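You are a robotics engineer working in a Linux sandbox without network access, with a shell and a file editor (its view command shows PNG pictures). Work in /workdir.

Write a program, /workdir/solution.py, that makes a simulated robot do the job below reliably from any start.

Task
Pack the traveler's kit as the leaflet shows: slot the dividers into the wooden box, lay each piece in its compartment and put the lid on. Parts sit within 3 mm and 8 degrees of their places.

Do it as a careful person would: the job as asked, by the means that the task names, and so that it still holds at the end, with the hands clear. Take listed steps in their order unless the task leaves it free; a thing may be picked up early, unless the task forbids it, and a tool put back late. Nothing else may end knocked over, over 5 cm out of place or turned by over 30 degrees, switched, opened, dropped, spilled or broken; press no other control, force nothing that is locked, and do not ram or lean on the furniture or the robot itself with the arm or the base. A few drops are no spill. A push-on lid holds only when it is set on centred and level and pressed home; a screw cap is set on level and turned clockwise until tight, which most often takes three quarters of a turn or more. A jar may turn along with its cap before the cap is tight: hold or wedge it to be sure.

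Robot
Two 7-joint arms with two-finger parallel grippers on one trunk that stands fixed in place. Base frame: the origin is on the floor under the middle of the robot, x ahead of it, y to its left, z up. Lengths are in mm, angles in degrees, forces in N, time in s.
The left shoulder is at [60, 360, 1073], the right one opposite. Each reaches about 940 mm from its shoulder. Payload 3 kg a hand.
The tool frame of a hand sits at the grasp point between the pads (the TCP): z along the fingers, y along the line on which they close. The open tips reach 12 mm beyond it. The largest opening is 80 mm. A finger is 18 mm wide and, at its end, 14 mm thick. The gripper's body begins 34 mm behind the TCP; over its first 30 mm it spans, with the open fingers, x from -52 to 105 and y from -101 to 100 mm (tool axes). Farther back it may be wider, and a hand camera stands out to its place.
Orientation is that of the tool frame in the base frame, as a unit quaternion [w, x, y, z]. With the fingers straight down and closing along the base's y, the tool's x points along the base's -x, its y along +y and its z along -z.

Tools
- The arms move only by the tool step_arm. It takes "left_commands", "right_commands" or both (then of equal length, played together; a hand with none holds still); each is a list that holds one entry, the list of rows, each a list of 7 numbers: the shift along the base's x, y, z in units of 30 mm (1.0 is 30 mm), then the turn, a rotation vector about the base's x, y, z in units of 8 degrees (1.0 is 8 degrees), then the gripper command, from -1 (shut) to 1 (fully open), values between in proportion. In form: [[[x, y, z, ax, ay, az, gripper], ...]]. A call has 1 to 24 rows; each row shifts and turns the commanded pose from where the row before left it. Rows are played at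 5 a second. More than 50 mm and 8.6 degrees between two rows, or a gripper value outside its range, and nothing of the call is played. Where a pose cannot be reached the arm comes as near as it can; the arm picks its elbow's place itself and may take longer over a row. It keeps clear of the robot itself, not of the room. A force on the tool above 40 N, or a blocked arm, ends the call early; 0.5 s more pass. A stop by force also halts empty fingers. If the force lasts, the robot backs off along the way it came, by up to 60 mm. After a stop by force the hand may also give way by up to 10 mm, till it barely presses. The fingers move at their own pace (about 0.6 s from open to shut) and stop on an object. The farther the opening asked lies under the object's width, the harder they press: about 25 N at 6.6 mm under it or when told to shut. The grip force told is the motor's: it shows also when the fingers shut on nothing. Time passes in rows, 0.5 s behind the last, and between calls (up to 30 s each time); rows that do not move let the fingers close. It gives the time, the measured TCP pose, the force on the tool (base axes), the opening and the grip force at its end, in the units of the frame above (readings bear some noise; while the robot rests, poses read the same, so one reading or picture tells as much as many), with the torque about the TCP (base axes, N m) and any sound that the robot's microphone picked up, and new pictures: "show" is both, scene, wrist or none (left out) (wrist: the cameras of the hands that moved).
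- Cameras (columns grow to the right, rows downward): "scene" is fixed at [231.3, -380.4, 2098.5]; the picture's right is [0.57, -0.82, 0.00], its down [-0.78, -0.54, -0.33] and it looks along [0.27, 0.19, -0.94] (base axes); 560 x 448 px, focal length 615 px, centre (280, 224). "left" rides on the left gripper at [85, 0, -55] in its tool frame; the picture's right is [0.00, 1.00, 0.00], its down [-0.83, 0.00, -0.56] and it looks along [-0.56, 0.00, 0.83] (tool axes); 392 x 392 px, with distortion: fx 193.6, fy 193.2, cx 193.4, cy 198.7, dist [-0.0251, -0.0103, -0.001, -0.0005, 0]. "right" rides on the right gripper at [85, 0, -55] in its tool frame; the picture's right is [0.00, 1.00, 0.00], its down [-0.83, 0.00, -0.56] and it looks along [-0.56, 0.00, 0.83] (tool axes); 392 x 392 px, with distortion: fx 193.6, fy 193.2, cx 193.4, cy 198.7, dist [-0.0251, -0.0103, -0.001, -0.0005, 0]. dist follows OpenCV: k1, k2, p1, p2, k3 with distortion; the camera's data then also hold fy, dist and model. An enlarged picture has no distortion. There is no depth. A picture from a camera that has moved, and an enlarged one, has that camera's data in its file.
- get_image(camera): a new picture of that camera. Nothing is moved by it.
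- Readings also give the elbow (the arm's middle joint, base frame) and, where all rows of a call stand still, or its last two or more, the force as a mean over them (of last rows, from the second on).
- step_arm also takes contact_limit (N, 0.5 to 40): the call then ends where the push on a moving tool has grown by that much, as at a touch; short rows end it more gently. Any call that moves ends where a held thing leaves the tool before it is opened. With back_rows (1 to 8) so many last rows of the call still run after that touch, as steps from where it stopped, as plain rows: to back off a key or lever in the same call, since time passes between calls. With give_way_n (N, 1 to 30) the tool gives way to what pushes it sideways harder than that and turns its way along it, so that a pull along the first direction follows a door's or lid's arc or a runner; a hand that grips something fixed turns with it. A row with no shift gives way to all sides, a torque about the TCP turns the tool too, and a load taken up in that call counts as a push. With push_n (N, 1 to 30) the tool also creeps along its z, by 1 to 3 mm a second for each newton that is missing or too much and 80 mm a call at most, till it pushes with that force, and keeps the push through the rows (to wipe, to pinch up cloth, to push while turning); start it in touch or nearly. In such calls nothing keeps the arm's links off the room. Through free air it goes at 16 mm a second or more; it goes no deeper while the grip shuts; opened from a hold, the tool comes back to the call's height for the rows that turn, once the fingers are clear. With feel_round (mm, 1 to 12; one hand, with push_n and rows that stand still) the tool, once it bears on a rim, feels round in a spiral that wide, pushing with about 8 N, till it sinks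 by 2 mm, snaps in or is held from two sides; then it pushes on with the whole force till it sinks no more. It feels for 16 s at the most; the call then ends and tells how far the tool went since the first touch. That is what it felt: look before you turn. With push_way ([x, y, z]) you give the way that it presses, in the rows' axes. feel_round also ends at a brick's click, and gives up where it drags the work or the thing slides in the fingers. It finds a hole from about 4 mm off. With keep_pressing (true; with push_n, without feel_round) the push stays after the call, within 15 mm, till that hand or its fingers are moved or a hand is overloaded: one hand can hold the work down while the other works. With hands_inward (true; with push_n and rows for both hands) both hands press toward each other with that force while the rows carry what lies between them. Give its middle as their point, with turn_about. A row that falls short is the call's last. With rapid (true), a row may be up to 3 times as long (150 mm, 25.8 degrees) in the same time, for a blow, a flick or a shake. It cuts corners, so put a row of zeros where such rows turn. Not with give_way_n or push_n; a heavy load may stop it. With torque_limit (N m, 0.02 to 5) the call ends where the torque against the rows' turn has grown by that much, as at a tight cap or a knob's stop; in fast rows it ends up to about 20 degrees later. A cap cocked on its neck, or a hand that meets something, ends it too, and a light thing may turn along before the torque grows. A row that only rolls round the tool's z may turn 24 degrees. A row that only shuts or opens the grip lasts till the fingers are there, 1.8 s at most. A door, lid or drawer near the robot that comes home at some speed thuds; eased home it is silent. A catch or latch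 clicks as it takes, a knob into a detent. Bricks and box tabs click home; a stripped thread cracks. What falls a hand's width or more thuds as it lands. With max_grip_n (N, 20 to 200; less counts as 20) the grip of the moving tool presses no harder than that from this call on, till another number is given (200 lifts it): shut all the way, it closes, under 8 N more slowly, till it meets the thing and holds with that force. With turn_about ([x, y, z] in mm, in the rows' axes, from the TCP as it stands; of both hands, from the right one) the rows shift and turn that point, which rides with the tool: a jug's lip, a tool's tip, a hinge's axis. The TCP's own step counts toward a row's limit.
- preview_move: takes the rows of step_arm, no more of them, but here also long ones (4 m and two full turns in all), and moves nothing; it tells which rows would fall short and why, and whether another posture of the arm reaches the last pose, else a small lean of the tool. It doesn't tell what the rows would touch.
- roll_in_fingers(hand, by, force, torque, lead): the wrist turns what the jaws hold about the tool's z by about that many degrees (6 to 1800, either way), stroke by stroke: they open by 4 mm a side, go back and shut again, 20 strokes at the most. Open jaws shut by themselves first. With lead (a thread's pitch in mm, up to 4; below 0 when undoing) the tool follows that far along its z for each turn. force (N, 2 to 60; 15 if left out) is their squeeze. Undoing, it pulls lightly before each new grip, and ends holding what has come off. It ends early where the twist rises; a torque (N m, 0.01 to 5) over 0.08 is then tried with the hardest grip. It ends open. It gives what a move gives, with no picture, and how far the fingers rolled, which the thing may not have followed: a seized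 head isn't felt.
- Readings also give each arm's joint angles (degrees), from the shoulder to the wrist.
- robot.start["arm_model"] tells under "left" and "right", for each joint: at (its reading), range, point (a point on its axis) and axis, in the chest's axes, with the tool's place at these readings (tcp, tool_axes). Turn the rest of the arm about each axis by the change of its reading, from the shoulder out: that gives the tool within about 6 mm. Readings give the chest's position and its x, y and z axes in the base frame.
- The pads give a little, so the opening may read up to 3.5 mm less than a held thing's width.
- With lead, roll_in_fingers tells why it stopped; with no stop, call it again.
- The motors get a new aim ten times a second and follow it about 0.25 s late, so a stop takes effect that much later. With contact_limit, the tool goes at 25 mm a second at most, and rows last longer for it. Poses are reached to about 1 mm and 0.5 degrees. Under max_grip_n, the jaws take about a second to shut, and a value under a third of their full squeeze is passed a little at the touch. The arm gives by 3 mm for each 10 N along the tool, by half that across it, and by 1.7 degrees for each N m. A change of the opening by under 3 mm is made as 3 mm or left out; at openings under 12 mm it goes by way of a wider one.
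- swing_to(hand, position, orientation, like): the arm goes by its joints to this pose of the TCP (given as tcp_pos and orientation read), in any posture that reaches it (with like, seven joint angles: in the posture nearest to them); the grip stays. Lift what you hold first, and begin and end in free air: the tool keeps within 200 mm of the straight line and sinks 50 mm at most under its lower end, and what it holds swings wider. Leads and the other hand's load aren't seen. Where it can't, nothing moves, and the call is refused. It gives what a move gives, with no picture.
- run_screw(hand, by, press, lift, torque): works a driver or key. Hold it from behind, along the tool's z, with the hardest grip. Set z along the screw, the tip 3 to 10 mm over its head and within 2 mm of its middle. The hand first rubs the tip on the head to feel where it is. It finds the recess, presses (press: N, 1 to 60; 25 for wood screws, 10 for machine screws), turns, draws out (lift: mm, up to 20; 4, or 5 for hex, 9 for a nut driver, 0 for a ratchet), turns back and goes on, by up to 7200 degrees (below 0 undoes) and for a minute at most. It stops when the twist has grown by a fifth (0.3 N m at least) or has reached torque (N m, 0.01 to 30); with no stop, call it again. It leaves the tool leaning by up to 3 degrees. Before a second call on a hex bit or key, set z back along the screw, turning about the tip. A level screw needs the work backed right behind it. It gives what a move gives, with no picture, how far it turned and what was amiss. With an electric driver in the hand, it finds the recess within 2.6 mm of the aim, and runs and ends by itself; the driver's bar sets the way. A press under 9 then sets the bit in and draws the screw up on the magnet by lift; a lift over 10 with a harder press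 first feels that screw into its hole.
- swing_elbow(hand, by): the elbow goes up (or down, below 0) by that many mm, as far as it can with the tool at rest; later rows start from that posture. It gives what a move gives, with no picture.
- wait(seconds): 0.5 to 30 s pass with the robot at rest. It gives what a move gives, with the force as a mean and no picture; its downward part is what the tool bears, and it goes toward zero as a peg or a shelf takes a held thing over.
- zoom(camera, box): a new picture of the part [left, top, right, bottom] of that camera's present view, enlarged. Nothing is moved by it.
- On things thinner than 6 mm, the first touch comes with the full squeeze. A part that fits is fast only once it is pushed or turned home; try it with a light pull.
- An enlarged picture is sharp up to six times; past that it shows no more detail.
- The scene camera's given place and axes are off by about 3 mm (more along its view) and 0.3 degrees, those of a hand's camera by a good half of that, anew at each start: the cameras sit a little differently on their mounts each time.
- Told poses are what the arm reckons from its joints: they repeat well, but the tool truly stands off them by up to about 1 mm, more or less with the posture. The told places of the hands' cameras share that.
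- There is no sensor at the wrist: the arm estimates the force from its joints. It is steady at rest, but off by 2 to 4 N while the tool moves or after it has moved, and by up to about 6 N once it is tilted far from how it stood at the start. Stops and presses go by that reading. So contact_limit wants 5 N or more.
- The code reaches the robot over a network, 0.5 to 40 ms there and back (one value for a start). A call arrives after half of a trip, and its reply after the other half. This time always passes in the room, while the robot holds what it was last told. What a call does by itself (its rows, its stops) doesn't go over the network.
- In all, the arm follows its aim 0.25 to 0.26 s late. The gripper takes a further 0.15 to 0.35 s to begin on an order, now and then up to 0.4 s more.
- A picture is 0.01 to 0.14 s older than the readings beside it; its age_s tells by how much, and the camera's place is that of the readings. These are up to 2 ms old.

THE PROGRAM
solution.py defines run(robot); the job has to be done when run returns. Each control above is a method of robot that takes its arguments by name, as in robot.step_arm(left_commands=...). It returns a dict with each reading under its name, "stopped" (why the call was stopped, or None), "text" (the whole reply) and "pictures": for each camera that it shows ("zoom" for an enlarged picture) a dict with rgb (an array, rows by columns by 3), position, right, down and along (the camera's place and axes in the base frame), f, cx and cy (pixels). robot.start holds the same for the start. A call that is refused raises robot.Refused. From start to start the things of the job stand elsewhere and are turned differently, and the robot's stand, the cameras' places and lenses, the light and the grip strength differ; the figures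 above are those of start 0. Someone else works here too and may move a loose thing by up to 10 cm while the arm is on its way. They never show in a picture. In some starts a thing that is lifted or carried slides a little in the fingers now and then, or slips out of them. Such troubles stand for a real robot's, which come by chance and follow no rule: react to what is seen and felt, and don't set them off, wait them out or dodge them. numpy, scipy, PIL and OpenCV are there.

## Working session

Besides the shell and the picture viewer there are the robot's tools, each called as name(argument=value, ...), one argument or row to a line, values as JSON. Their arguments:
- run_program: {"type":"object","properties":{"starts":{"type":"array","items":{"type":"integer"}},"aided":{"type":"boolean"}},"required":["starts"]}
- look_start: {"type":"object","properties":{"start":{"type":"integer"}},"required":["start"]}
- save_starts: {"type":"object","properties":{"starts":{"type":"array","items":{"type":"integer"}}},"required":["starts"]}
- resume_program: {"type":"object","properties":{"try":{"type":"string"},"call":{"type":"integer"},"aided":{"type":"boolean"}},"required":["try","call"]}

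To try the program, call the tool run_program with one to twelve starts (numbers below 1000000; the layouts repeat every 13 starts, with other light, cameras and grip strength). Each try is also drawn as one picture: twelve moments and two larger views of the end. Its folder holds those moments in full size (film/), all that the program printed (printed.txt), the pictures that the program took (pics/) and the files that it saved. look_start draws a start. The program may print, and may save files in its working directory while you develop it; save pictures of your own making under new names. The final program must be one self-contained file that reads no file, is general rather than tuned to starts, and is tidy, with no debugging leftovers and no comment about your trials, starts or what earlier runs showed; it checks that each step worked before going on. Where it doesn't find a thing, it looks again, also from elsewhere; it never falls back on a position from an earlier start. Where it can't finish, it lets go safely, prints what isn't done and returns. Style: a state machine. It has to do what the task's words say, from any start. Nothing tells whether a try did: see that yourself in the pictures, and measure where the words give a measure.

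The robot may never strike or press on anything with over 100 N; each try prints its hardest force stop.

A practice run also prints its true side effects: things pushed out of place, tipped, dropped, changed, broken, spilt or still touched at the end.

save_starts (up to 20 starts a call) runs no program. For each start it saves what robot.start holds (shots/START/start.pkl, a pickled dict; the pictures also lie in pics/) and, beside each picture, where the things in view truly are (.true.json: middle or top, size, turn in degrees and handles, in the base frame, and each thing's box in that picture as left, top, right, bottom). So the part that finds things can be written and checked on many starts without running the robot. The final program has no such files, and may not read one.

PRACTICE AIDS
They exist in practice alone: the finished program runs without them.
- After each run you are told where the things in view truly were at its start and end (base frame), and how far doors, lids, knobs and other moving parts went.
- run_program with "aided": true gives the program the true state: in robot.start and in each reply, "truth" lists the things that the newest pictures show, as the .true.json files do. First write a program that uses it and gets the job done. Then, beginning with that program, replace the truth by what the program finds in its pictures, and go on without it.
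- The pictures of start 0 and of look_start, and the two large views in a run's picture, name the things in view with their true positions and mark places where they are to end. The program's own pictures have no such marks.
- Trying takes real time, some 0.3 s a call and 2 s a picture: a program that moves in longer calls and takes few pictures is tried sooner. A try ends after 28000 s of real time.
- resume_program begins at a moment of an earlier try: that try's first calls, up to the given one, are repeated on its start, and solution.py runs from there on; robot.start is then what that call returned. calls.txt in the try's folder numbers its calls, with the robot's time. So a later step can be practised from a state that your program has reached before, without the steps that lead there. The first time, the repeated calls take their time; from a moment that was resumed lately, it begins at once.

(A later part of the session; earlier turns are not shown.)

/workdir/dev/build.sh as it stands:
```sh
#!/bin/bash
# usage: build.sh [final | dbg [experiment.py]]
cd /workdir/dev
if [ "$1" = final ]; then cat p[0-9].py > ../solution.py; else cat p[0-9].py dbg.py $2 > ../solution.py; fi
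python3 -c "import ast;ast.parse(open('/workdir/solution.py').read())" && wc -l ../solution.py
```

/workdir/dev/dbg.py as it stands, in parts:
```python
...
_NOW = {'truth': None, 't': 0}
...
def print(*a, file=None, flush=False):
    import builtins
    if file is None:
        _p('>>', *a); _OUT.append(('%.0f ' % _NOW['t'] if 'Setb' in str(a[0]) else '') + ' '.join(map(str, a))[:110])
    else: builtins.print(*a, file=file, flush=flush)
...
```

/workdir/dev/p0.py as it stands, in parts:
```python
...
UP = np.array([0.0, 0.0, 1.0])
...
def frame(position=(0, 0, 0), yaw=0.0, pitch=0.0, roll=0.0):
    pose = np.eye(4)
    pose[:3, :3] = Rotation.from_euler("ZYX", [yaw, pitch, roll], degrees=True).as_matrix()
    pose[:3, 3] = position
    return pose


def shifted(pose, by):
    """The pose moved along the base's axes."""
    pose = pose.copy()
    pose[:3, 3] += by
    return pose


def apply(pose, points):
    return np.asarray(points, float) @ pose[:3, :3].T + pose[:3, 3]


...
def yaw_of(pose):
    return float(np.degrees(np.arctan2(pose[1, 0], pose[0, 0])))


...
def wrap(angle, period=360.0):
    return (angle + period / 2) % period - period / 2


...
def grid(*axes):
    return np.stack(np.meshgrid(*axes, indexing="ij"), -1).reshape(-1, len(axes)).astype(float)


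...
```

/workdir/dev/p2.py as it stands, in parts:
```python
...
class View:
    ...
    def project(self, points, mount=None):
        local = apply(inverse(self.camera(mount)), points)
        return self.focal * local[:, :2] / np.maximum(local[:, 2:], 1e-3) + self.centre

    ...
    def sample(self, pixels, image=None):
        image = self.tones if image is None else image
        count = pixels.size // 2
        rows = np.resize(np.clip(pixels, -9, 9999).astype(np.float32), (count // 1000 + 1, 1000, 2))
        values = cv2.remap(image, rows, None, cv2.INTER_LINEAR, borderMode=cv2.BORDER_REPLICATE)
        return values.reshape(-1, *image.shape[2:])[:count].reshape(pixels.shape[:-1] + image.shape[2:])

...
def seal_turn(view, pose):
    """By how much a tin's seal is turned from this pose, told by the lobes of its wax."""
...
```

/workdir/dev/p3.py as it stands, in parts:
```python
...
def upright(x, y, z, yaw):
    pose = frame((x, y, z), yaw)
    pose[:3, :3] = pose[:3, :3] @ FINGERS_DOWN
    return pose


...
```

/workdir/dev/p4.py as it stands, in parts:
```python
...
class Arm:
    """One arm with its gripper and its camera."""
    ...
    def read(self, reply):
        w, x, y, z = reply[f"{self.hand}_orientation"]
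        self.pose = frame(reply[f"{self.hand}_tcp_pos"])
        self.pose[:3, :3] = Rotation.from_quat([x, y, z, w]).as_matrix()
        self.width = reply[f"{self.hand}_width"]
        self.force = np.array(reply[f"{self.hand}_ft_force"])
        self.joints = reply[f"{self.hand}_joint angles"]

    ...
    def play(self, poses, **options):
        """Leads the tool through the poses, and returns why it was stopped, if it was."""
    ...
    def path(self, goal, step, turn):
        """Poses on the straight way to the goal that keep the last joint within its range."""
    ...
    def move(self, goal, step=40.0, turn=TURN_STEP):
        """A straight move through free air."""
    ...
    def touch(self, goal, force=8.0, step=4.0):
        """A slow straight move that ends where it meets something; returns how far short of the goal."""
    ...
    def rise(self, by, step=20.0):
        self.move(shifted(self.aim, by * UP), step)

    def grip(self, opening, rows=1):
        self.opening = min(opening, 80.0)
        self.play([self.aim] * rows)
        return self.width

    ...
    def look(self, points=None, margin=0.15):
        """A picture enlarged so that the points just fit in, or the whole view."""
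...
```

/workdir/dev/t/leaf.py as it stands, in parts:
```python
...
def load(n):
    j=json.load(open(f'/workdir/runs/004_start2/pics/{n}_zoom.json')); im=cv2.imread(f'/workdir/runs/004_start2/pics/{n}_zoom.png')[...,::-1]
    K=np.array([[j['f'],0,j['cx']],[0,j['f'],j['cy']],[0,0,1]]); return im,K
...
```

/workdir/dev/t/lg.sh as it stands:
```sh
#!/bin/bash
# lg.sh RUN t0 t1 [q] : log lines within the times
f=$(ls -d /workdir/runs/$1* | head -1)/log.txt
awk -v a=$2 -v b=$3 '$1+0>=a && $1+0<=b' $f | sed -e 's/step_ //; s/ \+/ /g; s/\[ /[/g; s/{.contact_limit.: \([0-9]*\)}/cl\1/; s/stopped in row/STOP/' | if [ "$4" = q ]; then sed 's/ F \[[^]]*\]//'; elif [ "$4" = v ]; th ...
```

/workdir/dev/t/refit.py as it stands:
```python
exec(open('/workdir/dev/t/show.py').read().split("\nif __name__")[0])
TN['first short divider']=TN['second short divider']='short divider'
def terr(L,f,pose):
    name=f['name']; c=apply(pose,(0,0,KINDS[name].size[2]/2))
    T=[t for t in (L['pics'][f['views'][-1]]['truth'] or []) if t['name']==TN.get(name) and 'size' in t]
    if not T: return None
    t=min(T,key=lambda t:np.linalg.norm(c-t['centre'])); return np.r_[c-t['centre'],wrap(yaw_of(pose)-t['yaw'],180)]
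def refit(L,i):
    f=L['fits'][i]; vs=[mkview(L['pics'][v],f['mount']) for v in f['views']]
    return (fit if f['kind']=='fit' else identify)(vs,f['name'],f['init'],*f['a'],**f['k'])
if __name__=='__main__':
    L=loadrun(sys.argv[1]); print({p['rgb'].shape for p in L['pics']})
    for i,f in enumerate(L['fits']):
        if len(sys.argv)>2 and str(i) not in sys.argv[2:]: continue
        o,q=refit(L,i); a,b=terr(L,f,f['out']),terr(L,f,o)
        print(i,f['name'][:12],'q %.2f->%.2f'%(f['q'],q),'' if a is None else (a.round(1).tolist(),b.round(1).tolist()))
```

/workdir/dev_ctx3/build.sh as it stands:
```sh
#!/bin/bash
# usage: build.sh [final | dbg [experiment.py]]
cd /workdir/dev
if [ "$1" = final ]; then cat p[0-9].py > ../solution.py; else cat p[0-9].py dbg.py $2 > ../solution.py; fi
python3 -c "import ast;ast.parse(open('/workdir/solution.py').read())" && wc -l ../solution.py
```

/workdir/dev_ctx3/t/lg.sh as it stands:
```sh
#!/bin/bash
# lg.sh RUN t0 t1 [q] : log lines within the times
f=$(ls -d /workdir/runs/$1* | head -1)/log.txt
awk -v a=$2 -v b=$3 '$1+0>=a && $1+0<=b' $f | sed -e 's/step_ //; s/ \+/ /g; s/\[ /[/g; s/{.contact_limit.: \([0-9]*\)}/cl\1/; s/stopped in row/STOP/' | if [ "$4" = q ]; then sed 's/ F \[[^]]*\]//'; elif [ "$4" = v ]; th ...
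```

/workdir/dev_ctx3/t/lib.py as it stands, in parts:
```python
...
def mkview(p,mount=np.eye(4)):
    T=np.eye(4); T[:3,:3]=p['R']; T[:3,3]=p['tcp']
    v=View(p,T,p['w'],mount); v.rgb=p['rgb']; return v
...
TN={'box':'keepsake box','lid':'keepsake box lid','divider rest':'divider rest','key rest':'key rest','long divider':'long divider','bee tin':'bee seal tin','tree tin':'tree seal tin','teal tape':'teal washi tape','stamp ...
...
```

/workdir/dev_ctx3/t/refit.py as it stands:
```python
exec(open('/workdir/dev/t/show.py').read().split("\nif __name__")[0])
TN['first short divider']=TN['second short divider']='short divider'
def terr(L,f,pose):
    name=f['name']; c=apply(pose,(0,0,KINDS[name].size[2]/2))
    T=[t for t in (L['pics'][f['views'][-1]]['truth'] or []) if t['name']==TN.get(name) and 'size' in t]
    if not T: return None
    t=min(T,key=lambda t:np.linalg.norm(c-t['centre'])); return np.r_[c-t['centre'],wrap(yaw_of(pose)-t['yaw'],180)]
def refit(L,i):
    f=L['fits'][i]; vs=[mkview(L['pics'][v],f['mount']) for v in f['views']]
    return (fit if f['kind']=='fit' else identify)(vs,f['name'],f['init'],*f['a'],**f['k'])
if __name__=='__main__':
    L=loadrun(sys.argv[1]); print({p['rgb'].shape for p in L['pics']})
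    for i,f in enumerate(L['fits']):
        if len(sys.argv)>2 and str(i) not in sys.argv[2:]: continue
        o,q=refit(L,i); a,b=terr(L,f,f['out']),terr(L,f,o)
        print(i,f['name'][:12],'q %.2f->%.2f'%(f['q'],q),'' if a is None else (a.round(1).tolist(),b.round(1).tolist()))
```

```bash
cd /workdir && cat dev/t/show.py | head -30; cat > dev/t/heldturn.py <<'EOF'
exec(open('/workdir/dev/t/refit.py').read().split("\nif __name__")[0])
import os
for r in sorted(sum((glob.glob(f'/workdir/runs/{n}*') for n in sys.argv[1:]),[])):
    if not os.path.exists(r+'/log.pkl'): continue
    L=pickle.load(open(r+'/log.pkl','rb')); out=[]
    for f in L['fits']:
        if f['kind']!='held' or 'tin' not in f['name']: continue
        p=L['pics'][f['views'][0]]; p['rgb']=cv2.imdecode(p['png'],1); v=mkview(p,f['mount'])
        pose=f['out']; d=wrap(seal_turn(v,pose))
        T=[t for t in p['truth'] or [] if t['name']==TN[f['name']]]
        if T: out.append('%s true%+.0f seen%+.0f'%(f['name'][:3],wrap(T[0]['yaw']-yaw_of(pose)),d))
    print(os.path.basename(r),'; '.join(out))
EOF
OMP_NUM_THREADS=1 python3 dev/t/heldturn.py 020 022 023
```

```text
# usage: show.py RUN fitids(f12) / picids(p3) ... [-s size] [-c cols]
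exec(open('/workdir/dev/t/lib.py').read())
def loadrun(r):
    d=glob.glob(f'/workdir/runs/{r}*')[0]
    L=pickle.load(open(d+'/log.pkl','rb'))
    for p in L['pics']: p['rgb']=cv2.imdecode(p['png'],1)
    return L
if __name__=='__main__':
    a=sys.argv[2:]; size=448; cols=3
    if '-s' in a: i=a.index('-s'); size=int(a[i+1]); del a[i:i+2]
    if '-c' in a: i=a.index('-c'); cols=int(a[i+1]); del a[i:i+2]
    L=loadrun(sys.argv[1]); ims=[];lab=[]
    for x in a:
        if x[0]=='p': ims.append(L['pics'][int(x[1:])]['rgb']); lab.append(x)
        else:
            im={}
            for y in x[1:].split('+'):
                f=L['fits'][int(y)]
                for vi in f['views']:
                    v=mkview(L['pics'][vi],f['mount'])
                    im[vi]=draw(v,f['out'],KINDS[f['name']].edges,[(f['out'],WALLS)] if f['name']=='box' else [],im=im.get(vi))
            for vi in im: ims.append(im[vi]); lab.append(f'{x} p{vi}')
    ims=[(255*(i/255.)**0.7) for i in ims]
    mont(ims,cols,'a.png',lab,size)
020_start0 bee true+0 seen+2; bee true+0 seen-2; tre true-1 seen-2; tre true-1 seen-10
020_start10 bee true-0 seen+1; bee true+0 seen+156; tre true-0 seen-2; tre true+0 seen-11
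020_start11 bee true+0 seen-3; bee true+0 seen-4; tre true-1 seen-11; tre true-1 seen+6
020_start12 bee true+1 seen-1; bee true+1 seen-2; tre true-0 seen-5; tre true+0 seen+74
020_start2 bee true+0 seen+73; bee true+0 seen+0; tre true+0 seen-2; tre true-0 seen-127
020_start5 bee true+0 seen-2; bee true-6 seen+61; tre true-1 seen+4; tre true-1 seen+76
020_start6 bee true-1 seen+1; bee true-1 seen-3; tre true+1 seen-7; tre true+0 seen-9
020_start7 bee true+0 seen-2; bee true+0 seen-3; tre true-1 seen+100; tre true+0 seen-159
022_start14 bee true-0 seen+2; bee true-0 seen+5; tre true+0 seen-118; tre true-0 seen-130
022_start16 bee true-1 seen-3; bee true-1 seen-1; tre true-0 seen-1; tre true+0 seen-124
022_start17 bee true+0 seen+0; bee true+0 seen+1; tre true-0 seen+142; tre true-1 seen-13
022_start19 bee true-0 seen+0; bee true+0 seen-1; tre true-0 seen-6; tre true-1 seen-5
022_start20 bee true-0 seen+1; bee true+1 seen-1; tre true-1 seen+106; tre true-1 seen-9
022_start21 
022_start22 bee true-0 seen+1; bee true-1 seen+84; tre true-1 seen-139; tre true-0 seen-3
022_start24 
023_start17 bee true+0 seen+1; bee true+0 seen-1; tre true-0 seen-6; tre true+0 seen-13
023_start19 bee true-1 seen+0; bee true-9 seen-10; tre true-0 seen-5; tre true-0 seen-7
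023_start21 bee true+0 seen+1; bee true+6 seen+5; tre true-0 seen-116; tre true+0 seen-127
023_start22 bee true-0 seen+1; bee true+0 seen-10; tre true-1 seen-139; tre true-1 seen-3
023_start24 bee true-1 seen-4; bee true-1 seen-5; tre true-1 seen-14; tre true-0 seen+146
023_start27 bee true+1 seen+2; bee true+0 seen+3; tre true+0 seen-116; tre true-0 seen-130
023_start29 bee true-1 seen+2; bee true-1 seen+1; tre true-0 seen-2; tre true+1 seen-126
023_start33 bee true-0 seen-1; bee true+0 seen-2; tre true-0 seen-2; tre true-0 seen-12
```

```bash
cd /workdir && cat dev/x3.py; ls runs/023_start19; sed -n 196,204p runs/023_start19/calls.txt | cut -c1-150; python3 dev/t/show.py 023_start19 p38 p39 p42 p43 p53 p54 -s 300 -c 3
```

```text
def experiment(robot):
    def go(rows, **k):
        r = robot.step_arm(right_commands=[rows], **k)
        print(r['right_tcp_pos'], r['stopped'], [k for k in r if k not in robot.start]); _p(r['text'][:700]); _OUT.append(r['text'][:260])
    go([[1.5, 0, 0, 0, 0, 0, 1]] * 16)
    go([[0, 0, 0, 0, 0, 0, 1]] * 2)
    go([[-1, 0, 0, 0, 0, 0, 1]] * 3)
    go([[-1, 0, 0, 0, 0, 0, 1]] * 3)
calls.txt
film
film.png
log.pkl
log.txt
pics
printed.txt
solution.py
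196 267.5 s step_arm
197 268.4 s step_arm
198 269.9 s step_arm
199 272.5 s step_arm
200 272.6 s zoom
201 272.7 s zoom
202 274.9 s step_arm
203 275.9 s swing_to
204 277.1 s step_arm
```

View /workdir/view/a.png

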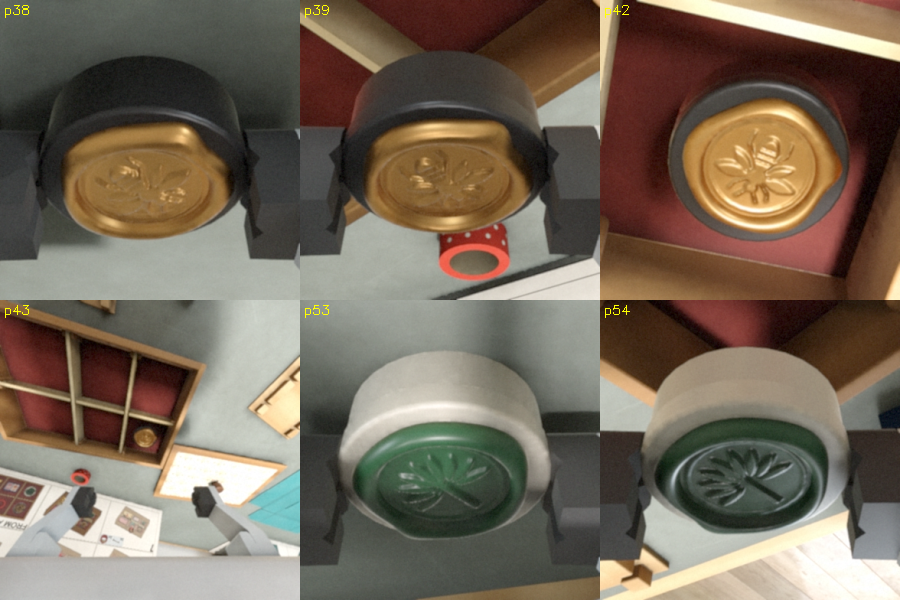

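```bash
cd /workdir && cat > dev/x4.py <<'EOF'
def experiment(robot):
    robot.start.setdefault('pictures', {})
    if 'right' not in robot.start['pictures']: robot.start['pictures']['right'] = dict(f=193.6, cx=193.4, cy=198.7)
    arm = Arm(robot, 'right')
    def tin():
        arm.opening = 80; arm.move(upright(757, -34, 880, 25)); arm.look()
        t = [t for t in _NOW['truth'] if t['name'] == 'bee seal tin'][0]; return np.array(t['centre']), t['yaw']
    c, y = tin()
    for opening, force, turn, step in ((14, 8, 15, 3), (22, 8, -15, 3), (27, 8, 15, 3), (22, 16, -15, 3), (27, 16, 15, 3), (22, 4, -15, 3), (14, 16, 15, 3), (22, 8, -15, 1), (32, 8, 15, 3)):
        arm.opening = opening
        take = upright(c[0], c[1], 773, -33.5)
        arm.move(shifted(take, 60 * UP)); arm.move(shifted(take, 12 * UP))
        s = arm.touch(shifted(take, -12 * UP), 5, 3)
        goal = upright(c[0], c[1], arm.aim[2, 3], -33.5 + turn)
        arm.play([arm.aim] * 5 + arm.path(goal, 4.0, step) + [goal] * 2, push_n=force, push_way=[0, 0, -1])
        arm.aim, arm.aim_known = arm.pose, False; z = arm.pose[2, 3]
        arm.rise(12, 6); arm.rise(40)
        c2, y2 = tin(); print(opening, force, turn, step, 'z', z, 'moved', c2 - c, 'turned', y2 - y); c, y = c2, y2
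EOF
dev/build.sh dbg x4.py
```

```text
2039 ../solution.py
```

resume_program(
  try="023_start19",
  call=199,
  aided=true,
)

```text
start 19: the program ran to its end; ended at 411 s after 84 calls; force stops 0; side effects: none; picture: runs/024_start19/film.png
truly, at the start (base frame, mm): keepsake box middle [779.0, -116.0, 760.0], turned -89.0 degrees; long divider middle [649.0, 148.0, 755.0], turned -95.0 degrees; short divider middle [581.0, 153.0, 755.0], turned -95.0 degrees; short divider middle [615.0, 150.0, 755.0], turned -95.0 degrees; bee seal tin middle [877.0, -448.0, 748.0], turned -18.0 degrees; tree seal tin middle [652.0, -458.0, 748.0], turned 31.0 degrees; teal washi tape middle [839.0, -312.0, 747.0], turned 142.0 degrees; postage stamp box middle [589.0, -70.0, 748.0], turned 90.0 degrees; pink ticket bundle middle [564.0, -194.0, 748.0], turned -109.0 degrees; manila tag bundle middle [763.0, -392.0, 747.0], turned 30.0 degrees; red washi tape middle [911.0, -113.0, 747.0], turned 125.0 degrees; little brass key middle [643.0, -159.0, 753.0], turned -80.0 degrees; keepsake box lid middle [805.0, 152.0, 756.0], turned -77.0 degrees; divider rest middle [615.0, 150.0, 746.0], turned -95.0 degrees; teal box inner wall middle [735.0, 327.0, 741.0], turned to -0.0 degrees (shut 90.0, open 0.0); teal box left front ear middle [607.0, 387.0, 741.0], turned to -0.0 degrees (shut 90.0, open 0.0)
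truly, at the end (base frame, mm): keepsake box middle [747.0, -116.0, 760.0], turned -79.0 degrees; long divider middle [747.0, -116.0, 756.0], turned -79.0 degrees; short divider middle [752.0, -139.0, 756.0], turned -169.0 degrees; short divider middle [738.0, -72.0, 756.0], turned -169.0 degrees; bee seal tin middle [761.0, -32.0, 753.0], turned -86.0 degrees; tree seal tin middle [652.0, -458.0, 748.0], turned 31.0 degrees; teal washi tape middle [839.0, -312.0, 747.0], turned 142.0 degrees; postage stamp box middle [589.0, -70.0, 748.0], turned 90.0 degrees; pink ticket bundle middle [564.0, -194.0, 748.0], turned -109.0 degrees; manila tag bundle middle [763.0, -392.0, 747.0], turned 30.0 degrees; red washi tape middle [911.0, -113.0, 747.0], turned 125.0 degrees; little brass key middle [643.0, -159.0, 753.0], turned -80.0 degrees; keepsake box lid middle [805.0, 152.0, 756.0], turned -77.0 degrees; key rest middle [641.0, -158.0, 745.0], turned -80.0 degrees; divider rest middle [615.0, 150.0, 746.0], turned -94.0 degrees; leaflet middle [1054.0, -100.0, 873.0], turned -90.0 degrees
truly, parts that move: teal box inner wall turns from 90 (shut) to 0 (open) degrees: -0 at the start, -0 to -0 on the way, -0 at the end; teal box left front ear turns from 90 (shut) to 0 (open) degrees: -0 at the start, -0 to -0 on the way, -0 at the end; teal box left side turns from 90 (shut) to 0 (open) degrees: 0 at the start, 0 to 0 on the way, 0 at the end; teal box left back ear turns from 90 (shut) to 0 (open) degrees: 0 at the start, 0 to 0 on the way, 0 at the end; teal box wall top turns from 90 (shut) to 0 (open) degrees: -0 at the start, -0 to -0 on the way, -0 at the end
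14 8 15 3 z 774.0 moved [-1. -2.  0.] turned 1.0
22 8 -15 3 z 774.0 moved [0. 1. 0.] turned -2.0
27 8 15 3 z 773.8 moved [-1. -1.  0.] turned 2.0
22 16 -15 3 z 773.9 moved [-2.  1.  0.] turned -1.0
27 16 15 3 z 773.6 moved [1. 1. 0.] turned 8.0
22 4 -15 3 z 773.8 moved [1. 0. 0.] turned -5.0
14 16 15 3 z 773.8 moved [-1. -2.  0.] turned 0.0
22 8 -15 1 z 774.0 moved [ 0. -1.  0.] turned -1.0
32 8 15 3 z 773.8 moved [0. 0. 0.] turned 1.0
pics 10 cpu 1
```

```bash
cd /workdir && cat > dev/x4.py <<'EOF'
def experiment(robot):
    robot.start.setdefault('pictures', {})
    if 'right' not in robot.start['pictures']: robot.start['pictures']['right'] = dict(f=193.6, cx=193.4, cy=198.7)
    arm = Arm(robot, 'right')
    def tin():
        arm.opening = 80; arm.move(upright(757, -34, 880, 25)); arm.look()
        t = [t for t in _NOW['truth'] if t['name'] == 'bee seal tin'][0]; return np.array(t['centre']), t['yaw']
    c, y = tin()
    for opening, force, turn, step in ((27, 25, 15, 3), (22, 25, -15, 3), (32, 25, 15, 3), (27, 30, -15, 3), (0, 20, 15, 3)):
        arm.opening = opening
        take = upright(c[0], c[1], 773, -33.5)
        arm.move(shifted(take, 60 * UP)); arm.move(shifted(take, 12 * UP))
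        s = arm.touch(shifted(take, -12 * UP), 5, 3)
        goal = upright(c[0], c[1], arm.aim[2, 3], -33.5 + turn)
        arm.play([arm.aim] * 5 + arm.path(goal, 4.0, step) + [goal] * 2, push_n=force, push_way=[0, 0, -1])
        arm.aim, arm.aim_known = arm.pose, False; z = arm.pose[2, 3]
        arm.rise(12, 6); arm.rise(40)
        c2, y2 = tin(); print(opening, force, turn, step, 'z', z, 'moved', c2 - c, 'turned', y2 - y, c2); c, y = c2, y2
    for opening, yaw, turn in ((43, -33.5, -10), (43, 56.5, 10), (45, -33.5, 10), (45, 56.5, -10)):
        arm.opening = opening
        take = upright(c[0], c[1], 773, yaw)
        arm.move(shifted(take, 60 * UP)); arm.move(shifted(take, 12 * UP))
        s = arm.touch(shifted(take, -8 * UP), 5, 2); z = arm.pose[2, 3]
        w = arm.grip(0, 3)
        arm.move(upright(*arm.aim[:3, 3], yaw + turn), 4, 3); f = arm.force
        arm.grip(opening, 3)
        arm.rise(12, 6); arm.rise(40)
        c2, y2 = tin(); print('pinch', opening, yaw, turn, 'z', z, 'w', w, f, 'moved', c2 - c, 'turned', y2 - y, c2); c, y = c2, y2
EOF
dev/build.sh dbg x4.py
```

```text
2049 ../solution.py
```

resume_program(
  try="023_start19",
  call=199,
  aided=true,
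)

```text
start 19: the program ran to its end; ended at 407 s after 91 calls; force stops 0; side effects: none; picture: runs/025_start19/film.png
truly, at the start (base frame, mm): keepsake box middle [779.0, -116.0, 760.0], turned -89.0 degrees; long divider middle [649.0, 148.0, 755.0], turned -95.0 degrees; short divider middle [581.0, 153.0, 755.0], turned -95.0 degrees; short divider middle [615.0, 150.0, 755.0], turned -95.0 degrees; bee seal tin middle [877.0, -448.0, 748.0], turned -18.0 degrees; tree seal tin middle [652.0, -458.0, 748.0], turned 31.0 degrees; teal washi tape middle [839.0, -312.0, 747.0], turned 142.0 degrees; postage stamp box middle [589.0, -70.0, 748.0], turned 90.0 degrees; pink ticket bundle middle [564.0, -194.0, 748.0], turned -109.0 degrees; manila tag bundle middle [763.0, -392.0, 747.0], turned 30.0 degrees; red washi tape middle [911.0, -113.0, 747.0], turned 125.0 degrees; little brass key middle [643.0, -159.0, 753.0], turned -80.0 degrees; keepsake box lid middle [805.0, 152.0, 756.0], turned -77.0 degrees; divider rest middle [615.0, 150.0, 746.0], turned -95.0 degrees; teal box inner wall middle [735.0, 327.0, 741.0], turned to -0.0 degrees (shut 90.0, open 0.0); teal box left front ear middle [607.0, 387.0, 741.0], turned to -0.0 degrees (shut 90.0, open 0.0)
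truly, at the end (base frame, mm): keepsake box middle [734.0, -111.0, 760.0], turned -75.0 degrees; long divider middle [734.0, -112.0, 756.0], turned -75.0 degrees; short divider middle [740.0, -135.0, 756.0], turned -165.0 degrees; short divider middle [723.0, -68.0, 756.0], turned -165.0 degrees; bee seal tin middle [743.0, -27.0, 753.0], turned -88.0 degrees; tree seal tin middle [652.0, -458.0, 748.0], turned 31.0 degrees; teal washi tape middle [839.0, -312.0, 747.0], turned 142.0 degrees; postage stamp box middle [589.0, -70.0, 748.0], turned 90.0 degrees; pink ticket bundle middle [564.0, -194.0, 748.0], turned -109.0 degrees; manila tag bundle middle [763.0, -392.0, 747.0], turned 30.0 degrees; red washi tape middle [911.0, -113.0, 747.0], turned 125.0 degrees; little brass key middle [643.0, -159.0, 753.0], turned -80.0 degrees; keepsake box lid middle [805.0, 152.0, 756.0], turned -77.0 degrees; key rest middle [641.0, -158.0, 745.0], turned -80.0 degrees; divider rest middle [615.0, 150.0, 746.0], turned -94.0 degrees; leaflet middle [1054.0, -100.0, 873.0], turned -90.0 degrees
truly, parts that move: teal box inner wall turns from 90 (shut) to 0 (open) degrees: -0 at the start, -0 to -0 on the way, -0 at the end; teal box left front ear turns from 90 (shut) to 0 (open) degrees: -0 at the start, -0 to -0 on the way, -0 at the end
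27 25 15 3 z 773.9 moved [ 1. -2.  0.] turned 1.0 [765. -31. 753.]
22 25 -15 3 z 773.8 moved [-2.  1.  0.] turned -1.0 [763. -30. 753.]
32 25 15 3 z 773.6 moved [-2. -1.  0.] turned 1.0 [761. -31. 753.]
27 30 -15 3 z 773.9 moved [-3.  0.  0.] turned -3.0 [758. -31. 753.]
0 20 15 3 z 773.8 moved [-3.  0.  0.] turned 0.0 [755. -31. 753.]
pinch 43 -33.5 -10 z 779.1 w 0.0 [-0.6  0.1 -0.1] moved [-5. -3.  0.] turned 1.0 [750. -34. 753.]
pinch 43 56.5 10 z 779.5 w 0.0 [ 1.1  0.4 -2.5] moved [-5.  1.  0.] turned 1.0 [745. -33. 753.]
pinch 45 -33.5 10 z 779.0 w 0.0 [-0.9 -0.8 -1.9] moved [0. 2. 0.] turned 1.0 [745. -31. 753.]
pinch 45 56.5 -10 z 791.6 w 0.0 [-1.7 -1.5 -2.6] moved [-2.  4.  0.] turned 0.0 [743. -27. 753.]
pics 10 cpu 0
```

```bash
cd /workdir && cat > dev/t/heldturn.py <<'EOF'
exec(open('/workdir/dev/t/refit.py').read().split("\nif __name__")[0])
import os
def relief_of(view, pose, R, step=0.2):
    n=int(R/step); xs=np.arange(-n,n+1)*step
    tones=view.sample(view.project(apply(pose,grid(xs,xs,[15])))).reshape(len(xs),len(xs),3)
    g=np.sqrt((cv2.Sobel(tones,-1,1,0)**2+cv2.Sobel(tones,-1,0,1)**2).sum(-1))
    g=g/(g+cv2.GaussianBlur(g,(0,0),15))
    return cv2.GaussianBlur(g,(0,0),1.2)-cv2.GaussianBlur(g,(0,0),6)
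def turn_between(v0,p0,v1,p1,R=10):
    a=relief_of(v1,p1,R+2.5); turns=np.arange(-15,15.1,1.0)
    sc=[cv2.matchTemplate(a,relief_of(v0,p0@frame(yaw=-t),R),cv2.TM_CCOEFF_NORMED).max() for t in turns]
    return turns[np.argmax(sc)],max(sc),sc[15]
for r in sorted(sum((glob.glob(f'/workdir/runs/{n}*') for n in sys.argv[1:]),[])):
    if not os.path.exists(r+'/log.pkl'): continue
    L=pickle.load(open(r+'/log.pkl','rb')); out=[]; prev=None
    for f in L['fits']:
        if f['kind']!='held' or 'tin' not in f['name']: continue
        p=L['pics'][f['views'][0]]; p['rgb']=cv2.imdecode(p['png'],1); v=mkview(p,f['mount'])
        pose=f['out']
        T=[t for t in p['truth'] or [] if t['name']==TN[f['name']]]
        tr=wrap(T[0]['yaw']-yaw_of(pose)) if T else np.nan
        if prev and prev[0]==f['name']:
            out.append('%s true%+.0f '%(f['name'][:3],tr-prev[3])+' '.join('[%+.0f %.2f/%.2f]'%turn_between(prev[1],prev[2],v,pose,R) for R in (8,13))); prev=None
        else: prev=(f['name'],v,pose,tr)
    print(os.path.basename(r),'; '.join(out))
EOF
OMP_NUM_THREADS=1 python3 dev/t/heldturn.py 019 020 022 023
```

```text
019_start0 bee true-8 [-9 0.28/0.22] [-7 0.36/0.29]; tre true+0 [+1 0.26/0.25] [+0 0.35/0.35]
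019_start3 bee true-0 [+0 0.70/0.70] [-1 0.68/0.68]; tre true+0 [+0 0.67/0.67] [+0 0.65/0.65]
019_start5 
019_start6 bee true+0 [+0 0.49/0.49] [+0 0.49/0.49]; tre true-0 [+0 0.50/0.50] [+0 0.40/0.40]
019_start7 bee true+0 [+0 0.50/0.50] [+0 0.64/0.64]; tre true-0 [+0 0.47/0.47] [+0 0.38/0.38]
019_start8 bee true+0 [+0 0.58/0.58] [-1 0.65/0.65]; tre true+0 [+0 0.36/0.36] [+0 0.34/0.34]
020_start0 bee true+0 [-2 0.26/0.24] [-1 0.42/0.42]; tre true-0 [+2 0.30/0.29] [+0 0.28/0.28]
020_start10 bee true+1 [+0 0.51/0.51] [+1 0.49/0.49]; tre true+0 [+0 0.26/0.26] [+0 0.40/0.40]
020_start11 bee true+0 [+0 0.39/0.39] [-1 0.45/0.45]; tre true-0 [-1 0.62/0.62] [-1 0.69/0.68]
020_start12 bee true+0 [+0 0.27/0.27] [+0 0.43/0.43]; tre true+0 [+0 0.46/0.46] [+0 0.58/0.58]
020_start2 bee true+0 [+12 0.18/0.10] [-2 0.13/0.13]; tre true-1 [+0 0.32/0.32] [+0 0.44/0.44]
020_start5 bee true-7 [-8 0.42/0.17] [-8 0.22/0.15]; tre true-0 [+0 0.46/0.46] [+0 0.43/0.43]
020_start6 bee true+0 [+1 0.68/0.68] [+1 0.74/0.74]; tre true-1 [+0 0.54/0.54] [+0 0.45/0.45]
020_start7 bee true+0 [+0 0.49/0.49] [+1 0.64/0.64]; tre true+1 [+1 0.55/0.53] [+0 0.55/0.55]
022_start14 bee true-0 [+0 0.29/0.29] [+0 0.29/0.29]; tre true-0 [+0 0.54/0.54] [+0 0.51/0.51]
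022_start16 bee true-0 [+1 0.60/0.60] [+0 0.53/0.53]; tre true+0 [+0 0.68/0.68] [+0 0.70/0.70]
022_start17 bee true+0 [+0 0.30/0.30] [+0 0.50/0.50]; tre true-1 [+0 0.67/0.67] [+0 0.66/0.66]
022_start19 bee true+0 [+1 0.54/0.53] [+1 0.61/0.61]; tre true-1 [+1 0.46/0.46] [+0 0.39/0.39]
022_start20 bee true+1 [+0 0.43/0.43] [+0 0.59/0.59]; tre true-0 [+1 0.39/0.38] [+1 0.34/0.33]
022_start21 
022_start22 bee true-1 [-1 0.62/0.61] [+0 0.55/0.55]; tre true+0 [+0 0.67/0.67] [+0 0.69/0.69]
022_start24 
023_start17 bee true-0 [+0 0.33/0.33] [+0 0.53/0.53]; tre true+0 [+0 0.71/0.71] [+0 0.68/0.68]
023_start19 bee true-8 [-7 0.53/0.33] [-6 0.46/0.39]; tre true-0 [+1 0.47/0.47] [+0 0.43/0.43]
023_start21 bee true+6 [+6 0.60/0.40] [+5 0.60/0.49]; tre true+0 [+0 0.43/0.43] [+0 0.41/0.41]
023_start22 bee true+0 [+0 0.57/0.57] [+0 0.52/0.52]; tre true+0 [+0 0.62/0.62] [+0 0.67/0.67]
023_start24 bee true+0 [+0 0.39/0.39] [+0 0.45/0.45]; tre true+0 [-1 0.65/0.64] [-1 0.69/0.69]
023_start27 bee true-1 [+0 0.25/0.25] [-1 0.21/0.21]; tre true-0 [+0 0.51/0.51] [+0 0.52/0.52]
023_start29 bee true+0 [+0 0.56/0.56] [+0 0.50/0.50]; tre true+1 [+1 0.60/0.60] [+0 0.62/0.62]
023_start33 bee true+0 [+1 0.50/0.50] [+1 0.59/0.59]; tre true-0 [+1 0.46/0.46] [+1 0.44/0.44]
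```

```bash
cd /workdir && W=170 dev/t/lg.sh 023_start27 100 118 | grep -v swing; grep -h -B1 "SETBACK.*not where" runs/0[12]*/log.txt | grep -v "^--" | grep -v SETBACK | sed 's/ \+/ /g' | cut -c1-140 | tail -42
```

```text
 100.9 #57 r n3 [677.0, 111.6, 784.6] yaw 101.6 lean 0.2 w 15.9 F [-0.4, -0.6, 0.9] 
 102.6 #58 r n6 [677.2, 111.7, 766.5] yaw 101.6 lean 0.2 w 15.9 F [-0.6, 0.4, 0.7] cl10 
 103.8 #59 r n1 [677.2, 111.8, 766.7] yaw 101.6 lean 0.2 w 2.7 F [-0.8, 0.3, 0.8] 
 105.1 #60 r n4 [677.3, 111.8, 781.9] yaw 101.6 lean 0.2 w 2.7 F [0.3, -0.4, -2.4] 
 105.1 STATE level long divider
 106.2 #61 r n3 [677.1, 111.6, 830.8] yaw 101.6 lean 0.2 w 2.7 F [-0.3, -0.2, -2.1] 
 108.7 #62 r n9 [693.4, -59.6, 830.0] yaw 112.3 lean 0.0 w 2.7 F [-0.3, -0.1, -1.2] 
 111.0 #63 r n9 [709.9, -230.3, 830.4] yaw 122.8 lean 0.3 w 2.7 F [-0.8, 1.5, -0.6] 
 114.0 #64 r n13 [711.5, -230.5, 802.5] yaw 122.7 lean 0.2 w 2.7 F [0.1, -0.5, 0.1] cl12 STOP 12 (right hand): the force on the tool changed by as much as was asked; the 
 115.2 #65 r n4 [711.2, -230.3, 802.5] yaw 122.7 lean 0.3 w 2.7 F [1.3, -0.8, 0.1] cl12 STOP 4 (right hand): the force on the tool changed by as much as was asked; the co
 115.2 STATE slot long divider
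 116.1 #66 r n2 [710.0, -230.9, 829.3] yaw 122.7 lean 0.3 w 2.7 F [-0.6, 0.7, -2.3] 
 117.4 #67 r n4 [756.1, -174.7, 829.1] yaw 103.1 lean 0.4 w 2.7 F [-2.3, -0.6, -1.2] 
 117.4 held20 long divider v[12] q1.00 [750.9 -150. 807.1] -76.8/1.0 moved [0.5 0.5 0.6] 0.1 err [0.8 0.2 1.1] 0.2 tilt 0
 117.4 slip xyz [0.1 -0.5 -0.9] pitch 0.8
 117.4 held21 long divider v[13] q0.00 [750.8 -149.4 806.7] -76.8/0.9 moved [-0.3 0.6 0.2] 0.2 err [0.8 0.8 0.7] 0.2 tilt 0
 117.4 slip xyz [-0.6 -0.6 -0.5] pitch 0.7
 117.4 SETBACK the long divider is not seen in the fingers
 117.4 >> Setback: the long divider is not seen in the fingers.
 117.4 STATE recover long divider
 226.5 fit50 tree tin v[50] q0.01 [ 695.3 -398.6 740. ] 105.0/0.0 moved [ 1.5 -2.4 0. ] -0.0 err [-95.7 -9.6 0. ] -5.0 tilt 0
 542.2 ident117 red tape v[100] q0.30 [ 806.7 -472.4 740. ] 0.0/0.0 moved [-1. 0.9 0. ] 0.0 err [ 0.7 -1.4 0.5] 8.0 tilt 0
 560.9 ident123 red tape v[104] q0.33 [ 806.4 -472.4 740. ] 0.0/0.0 moved [-0.4 0.7 0. ] 0.0 err [ 0.4 -1.4 0.5] 8.0 tilt 0
 236.7 fit55 box v[67] q0.51 [ 731.6 -141.8 739.9] -80.9/0.0 moved [ 0.3 -0.3 -0.1] -0.1 err [-0.4 0.2 -0.1] 0.1 tilt 0
 294.1 fit79 box v[79] q0.50 [ 729.5 -141.4 739.7] -81.5/0.0 moved [-0.2 -1.5 -0.3] -0.4 err [-0.5 0.6 -0.3] -0.5 tilt 0
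 353.0 fit103 box v[91] q0.50 [ 727.9 -141.5 739.8] -82.0/0.0 moved [ 0.2 -1. -0.2] -0.3 err [-0.1 0.5 -0.2] 0.0 tilt 0
 459.6 fit141 box v[111] q0.51 [ 726.8 -141.3 740. ] -82.4/0.0 moved [ 0. -0.4 -0. ] -0.2 err [-0.2 0.7 -0. ] -0.4 tilt 0
 519.8 fit165 box v[123] q0.50 [ 725.1 -141.3 739.9] -82.8/0.0 moved [ 0.1 -0.7 -0.1] -0.3 err [ 0.1 0.7 -0.1] 0.2 tilt 0
 577.0 fit189 box v[135] q0.53 [ 724.3 -141.5 739.8] -83.0/0.0 moved [ 0.7 -0. -0.2] 0.0 err [ 0.3 0.5 -0.2] 0.0 tilt 0
 870.7 fit251 box v[178] q0.49 [ 729. -144.7 741.9] -85.3/0.0 moved [3.9 3.9 1.9] -1.7 err [ 3. -3.7 1.9] -2.3 tilt 0
 309.9 fit70 box v[90] q0.19 [ 747.6 -117.3 740.5] 102.0/0.0 moved [0.1 2.1 0.5] 2.6 err [-28.4 -17.3 -53.5] -23.0 tilt 5
 82.8 fit19 long divider v[11] q0.00 [665.5 132.7 744. ] -89.8/0.0 moved [-2.2 0.3 0. ] -0.1 err [0.5 2.7 0. ] 0.2 tilt 0
 621.9 fit106 bee tin v[66] q0.39 [ 945.4 -405.2 740. ] -26.0/0.0 moved [-0.6 1.3 0. ] -0.0 err [ 1.4 -0.2 0. ] 1.0 tilt 0
 895.7 fit148 stamp box v[100] q0.37 [589.9 -69.8 740. ] 89.5/0.0 moved [0.6 0.3 0. ] -0.2 err [ 0.9 0.2 -0.2] -0.5 tilt 0
 965.4 fit161 stamp box v[108] q0.39 [589.7 -69.8 740. ] 89.6/0.0 moved [0.3 0.3 0. ] -0.1 err [ 0.7 0.2 -0.2] -0.4 tilt 0
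 377.0 ident79 stamp box v[63] q0.39 [ 663.4 -150.7 740. ] 17.8/0.0 moved [0.2 0.5 0. ] 0.4 err [-0.6 1.3 -0.2] -0.2 tilt 0
 446.4 ident98 stamp box v[72] q0.34 [ 596.6 -188.2 740. ] 13.8/0.0 moved [0.4 0.4 0. ] 0.2 err [-0.4 0.8 -0.2] -0.2 tilt 0
 470.3 ident107 stamp box v[76] q0.36 [ 596.8 -188.3 740. ] 13.8/0.0 moved [0.5 0.1 0. ] 0.4 err [-0.2 0.7 -0.2] -0.2 tilt 0
 493.4 ident116 stamp box v[80] q0.36 [ 596.5 -187.9 740. ] 13.8/0.0 moved [0.4 0.5 0. ] 0.4 err [-0.5 1.1 -0.2] -0.2 tilt 0
 518.6 ident125 stamp box v[84] q0.35 [ 596.7 -188.1 740. ] 13.8/0.0 moved [0.5 0.2 0. ] 0.4 err [-0.3 0.9 -0.2] -0.2 tilt 0
 555.9 ident111 manila tags v[86] q0.21 [ 788.2 -399.8 740. ] 126.9/0.0 moved [-4. -6.8 0. ] 7.8 err [3.2 1.2 0.4] -41.1 tilt 0
 427.7 ident82 manila tags v[74] q0.34 [ 794.7 -383.6 740. ] -18.1/0.0 moved [ 1.2 -0.3 0. ] 179.8 err [0.7 0.4 0.4] -0.1 tilt 0
 451.4 ident89 manila tags v[78] q0.33 [ 794.6 -383.3 740. ] -18.1/0.0 moved [ 1. -0.8 0. ] 179.7 err [0.6 0.7 0.4] -0.1 tilt 0
 476.5 ident96 manila tags v[82] q0.31 [ 794.9 -383.6 740. ] -18.1/0.0 moved [ 0.9 -0.4 0. ] 179.7 err [0.9 0.4 0.4] -0.1 tilt 0
 500.2 ident103 manila tags v[86] q0.36 [ 794.9 -383.5 740. ] -18.1/0.0 moved [ 0.7 -0.7 0. ] 179.6 err [0.9 0.5 0.4] -0.1 tilt 0
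 402.4 ident72 stamp box v[64] q0.33 [ 836.1 -464.2 740. ] 179.5/0.0 moved [-5.8 3.8 0. ] 1.0 err [ 0.1 1.8 -0.1] 49.5 tilt 0
 433.9 fit82 stamp box v[69] q0.35 [ 842.9 -467. 740. ] 129.6/0.0 moved [-4.7 -4.6 0. ] -0.3 err [-25.1 -1. -0.1] -0.4 tilt 0
 501.2 ident93 stamp box v[75] q0.32 [ 830.3 -458.7 740. ] 106.8/0.0 moved [ 1.5 -0.9 0. ] 3.7 err [ 1.3 0.3 -0.1] -21.2 tilt 0
 414.3 ident53 bee tin v[45] q0.10 [ 674.6 -332.2 740. ] -53.0/0.0 moved [ 1.1 -7.4 0. ] -36.0 err [31.6 -2.2 0. ] -36.0 tilt 0
 508.5 ident66 bee tin v[50] q0.25 [ 834.6 -365. 740. ] -57.0/0.0 moved [ 6.2 -1.7 0. ] -168.0 err [14.6 1. 0. ] -168.0 tilt 0
 264.4 fit45 bee tin v[37] q0.00 [ 839.3 -420.2 740. ] 161.2/0.0 moved [3.3 1.2 0. ] 0.0 err [-24.7 76.8 0. ] -0.8 tilt 0
 693.5 fit132 box v[124] q0.40 [ 738. -223.2 739.4] -90.9/0.0 moved [-0.7 -0.9 -0.6] -0.1 err [-1. -0.2 -0.6] 0.1 tilt 0
 61.5 fit16 box v[8] q0.05 [ 775.4 -132.6 739.6] -88.5/0.0 moved [ 4.4 -5.3 -0.4] -0.1 err [-60.6 16.4 -0.4] 0.5 tilt 0
 61.5 fit16 box v[8] q0.52 [ 814. -150.8 740.1] -79.6/0.0 moved [ 3.1 -0.3 0.1] 0.0 err [ 1. -3.8 0.1] 0.4 tilt 0
 101.5 fit30 box v[14] q0.32 [ 814.3 -150.6 740.3] -79.6/0.0 moved [3.5 0.4 0.3] 0.0 err [ 1.3 -3.6 0.3] 0.4 tilt 0
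 145.4 fit44 box v[20] q0.38 [ 814. -150.1 740.1] -79.6/0.0 moved [ 2.8 -0. 0.1] 0.0 err [ 1. -3.1 0.1] 0.4 tilt 0
 186.8 fit58 box v[26] q0.35 [ 814.1 -149.5 740.1] -79.6/0.0 moved [1.9 0.3 0.1] 0.1 err [ 1.1 -2.5 0.1] 0.4 tilt 0
 229.8 fit72 box v[32] q0.36 [ 814.1 -149.7 739.8] -79.6/0.0 moved [ 2.2 0. -0.2] 0.0 err [ 1.1 -2.7 -0.2] 0.4 tilt 0
 273.8 fit86 box v[38] q0.27 [ 814.1 -150.4 740.1] -79.6/0.0 moved [2.7 0.2 0.1] 0.1 err [ 1.1 -3.4 0.1] 0.4 tilt 0
 315.5 fit100 box v[44] q0.32 [ 814.1 -149.9 739.8] -79.6/0.0 moved [ 2.4 0.3 -0.2] 0.0 err [ 1.1 -2.9 -0.2] 0.4 tilt 0
 269.1 fit50 tree tin v[42] q0.43 [ 804.4 -473.6 740. ] 10.0/0.0 moved [ 0.3 -0.2 0. ] -0.0 err [-0.6 -0.6 0. ] 0.0 tilt 0
 330.3 fit64 tree tin v[49] q0.40 [ 778.3 -459.8 740. ] 26.7/0.0 moved [-0.7 0.4 0. ] -0.0 err [-1.7 -0.8 0. ] 0.7 tilt 0
```

```bash
cd /workdir && W=150 dev/t/lg.sh 023_start27 355 470 v | cut -c1-130 | head -70
```

```text
 362.2 fit70 tree tin v[54] q0.74 [834. -459.8 740. ] 161.0/0.0 moved [0.2 0. 0. ] -0.0 err [1. -0.8 0. ] 0.0 tilt 0
 366.9 held71 tree tin v[55] q0.65 [835.4 -460.7 740.4] 161.0/3.0 moved [-1.8 0.3 0.4] -0.0 err [1.2 -1.3 0.4] -0.0 tilt 0
 366.9 slip xyz [-0.5 1.1 -0.4] pitch -3.0
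 368.3 STATE lay tree tin
 379.1 held72 tree tin v[56] q0.63 [671.2 -97.1 809.4] -56.7/3.9 moved [-0.5 2.2 -0.1] -0.0 err [1.1 2.4 0.4] 0.3 tilt 0
 379.1 slip xyz [-1.5 -1.2 0. ] pitch -1.0
 379.1 fit73 box v[57] q0.93 [742.1 -148.1 739.5] -56.8/0.0 moved [-0.3 -0.6 -0.5] -0.0 err [1.1 -0.1 -0.5] 0.2 tilt 0
 385.9 STATE choose tree tin
 385.9 STATE verify tree tin
 390.6 fit74 box v[58] q0.91 [742. -148.8 740.2] -56.7/0.0 moved [0.6 -0.4 0.2] 0.1 err [1. 0.2 0.2] 0.3 tilt 0
 390.6 ident75 tree tin v[59] q0.94 [669.9 -103.7 745.2] -56.7/0.0 moved [2.3 -1.1 0. ] -0.0 err [0.9 0.3 0.2] 0.3 tilt 0
 390.6 off tree tin [2.3 -1.1 0. ] -0.0 lean 0.0
 390.6 >> 391 tree [2.3 -1.1] 0
 390.6 STATE drag tree tin
 401.6 STATE choose tree tin
 401.6 STATE verify tree tin
 407.2 fit76 box v[60] q0.91 [742.1 -148.9 740. ] -56.8/0.0 moved [0.1 0. -0. ] -0.0 err [1.1 0.1 -0. ] 0.2 tilt 0
 407.2 ident77 tree tin v[61] q0.89 [670.5 -102.1 745. ] -56.8/0.0 moved [1.2 0.2 0. ] -0.0 err [0.5 -0.1 -0. ] 0.2 tilt 0
 407.2 off tree tin [1.2 0.2 0. ] -0.0 lean 0.0
 407.2 STATE choose tree tin
 409.9 ident78 teal tape v[62] q0.99 [913.1 -122.2 740. ] 0.0/0.0 moved [0.4 -0.1 0. ] 0.0 err [0.1 -0.2 0.5] -162.0 tilt 0
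 409.9 STATE plan_packing teal tape
 409.9 STATE plan_clearing teal tape
 409.9 SETBACK no way to the teal tape was found
 409.9 >> Setback: no way to the teal tape was found.
 409.9 STATE recover teal tape
 412.1 STATE survey teal tape
 422.7 fit79 box v[63, 64, 65] q0.97 [741.5 -148.5 739.6] 123.2/0.0 moved [1.5 -0.5 -0.4] -2.8 err [0.5 0.5 -0.4] -179.8 tilt 0
 422.7 fit80 lid v[63, 64, 65] q1.00 [824.7 148.5 740. ] 75.0/0.0 moved [-0.2 -0.2 0. ] 0.0 err [0.7 0.5 -10.5] 180.0 tilt 0
 422.7 fit81 divider rest v[63, 64, 65] q0.73 [638.3 130.3 740. ] 101.2/0.0 moved [-0.3 -0.5 0. ] -0.1 
 422.7 fit82 pink tickets v[63, 64, 65] q1.00 [627.1 -422.8 740. ] 35.9/0.0 moved [0.1 0.1 0. ] 0.2 err [0.1 1.2 0. ] -0.1 tilt 0
 422.7 fit83 stamp box v[63, 64, 65] q0.65 [612.7 -36.7 740. ] 47.1/0.0 moved [-0.1 -0.2 0. ] -0.1 err [-0.3 0.3 -0.1] -179.9 tilt
 422.7 fit84 teal tape v[63, 64, 65] q0.95 [913. -122.2 740. ] 0.0/0.0 moved [-0.2 0. 0. ] 0.0 err [-0. -0.2 0.5] -162.0 tilt 0
 422.7 fit85 red tape v[63, 64, 65] q0.88 [600. -257.1 740. ] 0.0/0.0 moved [0.1 -0. 0. ] 0.0 err [0. -0.1 0.5] 128.0 tilt 0
 422.7 fit86 manila tags v[63, 64, 65] q0.91 [781.1 -363.9 740. ] 135.4/0.0 moved [0.1 -0. 0. ] 0.1 err [0.1 0.1 0.4] 179.4 tilt 0
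 422.7 fit87 key rest v[63, 64, 65] q0.80 [669.7 -238.3 740. ] 107.2/0.0 moved [-0. 0. 0.] -0.0 err [-0.3 0.7 0.5] -179.8 tilt 0
 422.7 STATE choose teal tape
 430.6 ident88 teal tape v[66] q0.99 [912.5 -122.5 740. ] 0.0/0.0 moved [-0.5 -0.3 0. ] 0.0 err [-0.5 -0.5 0.5] -162.0 tilt 0
 430.6 STATE plan_packing teal tape
 430.6 STATE plan_clearing teal tape
 430.6 STATE fetch teal tape
 443.5 fit89 teal tape v[67] q0.99 [913.6 -122.1 740. ] 0.0/0.0 moved [1.1 0.4 0. ] 0.0 err [0.6 -0.1 0.5] -162.0 tilt 0
 449.1 STATE stage teal tape
 459.4 STATE choose teal tape
```

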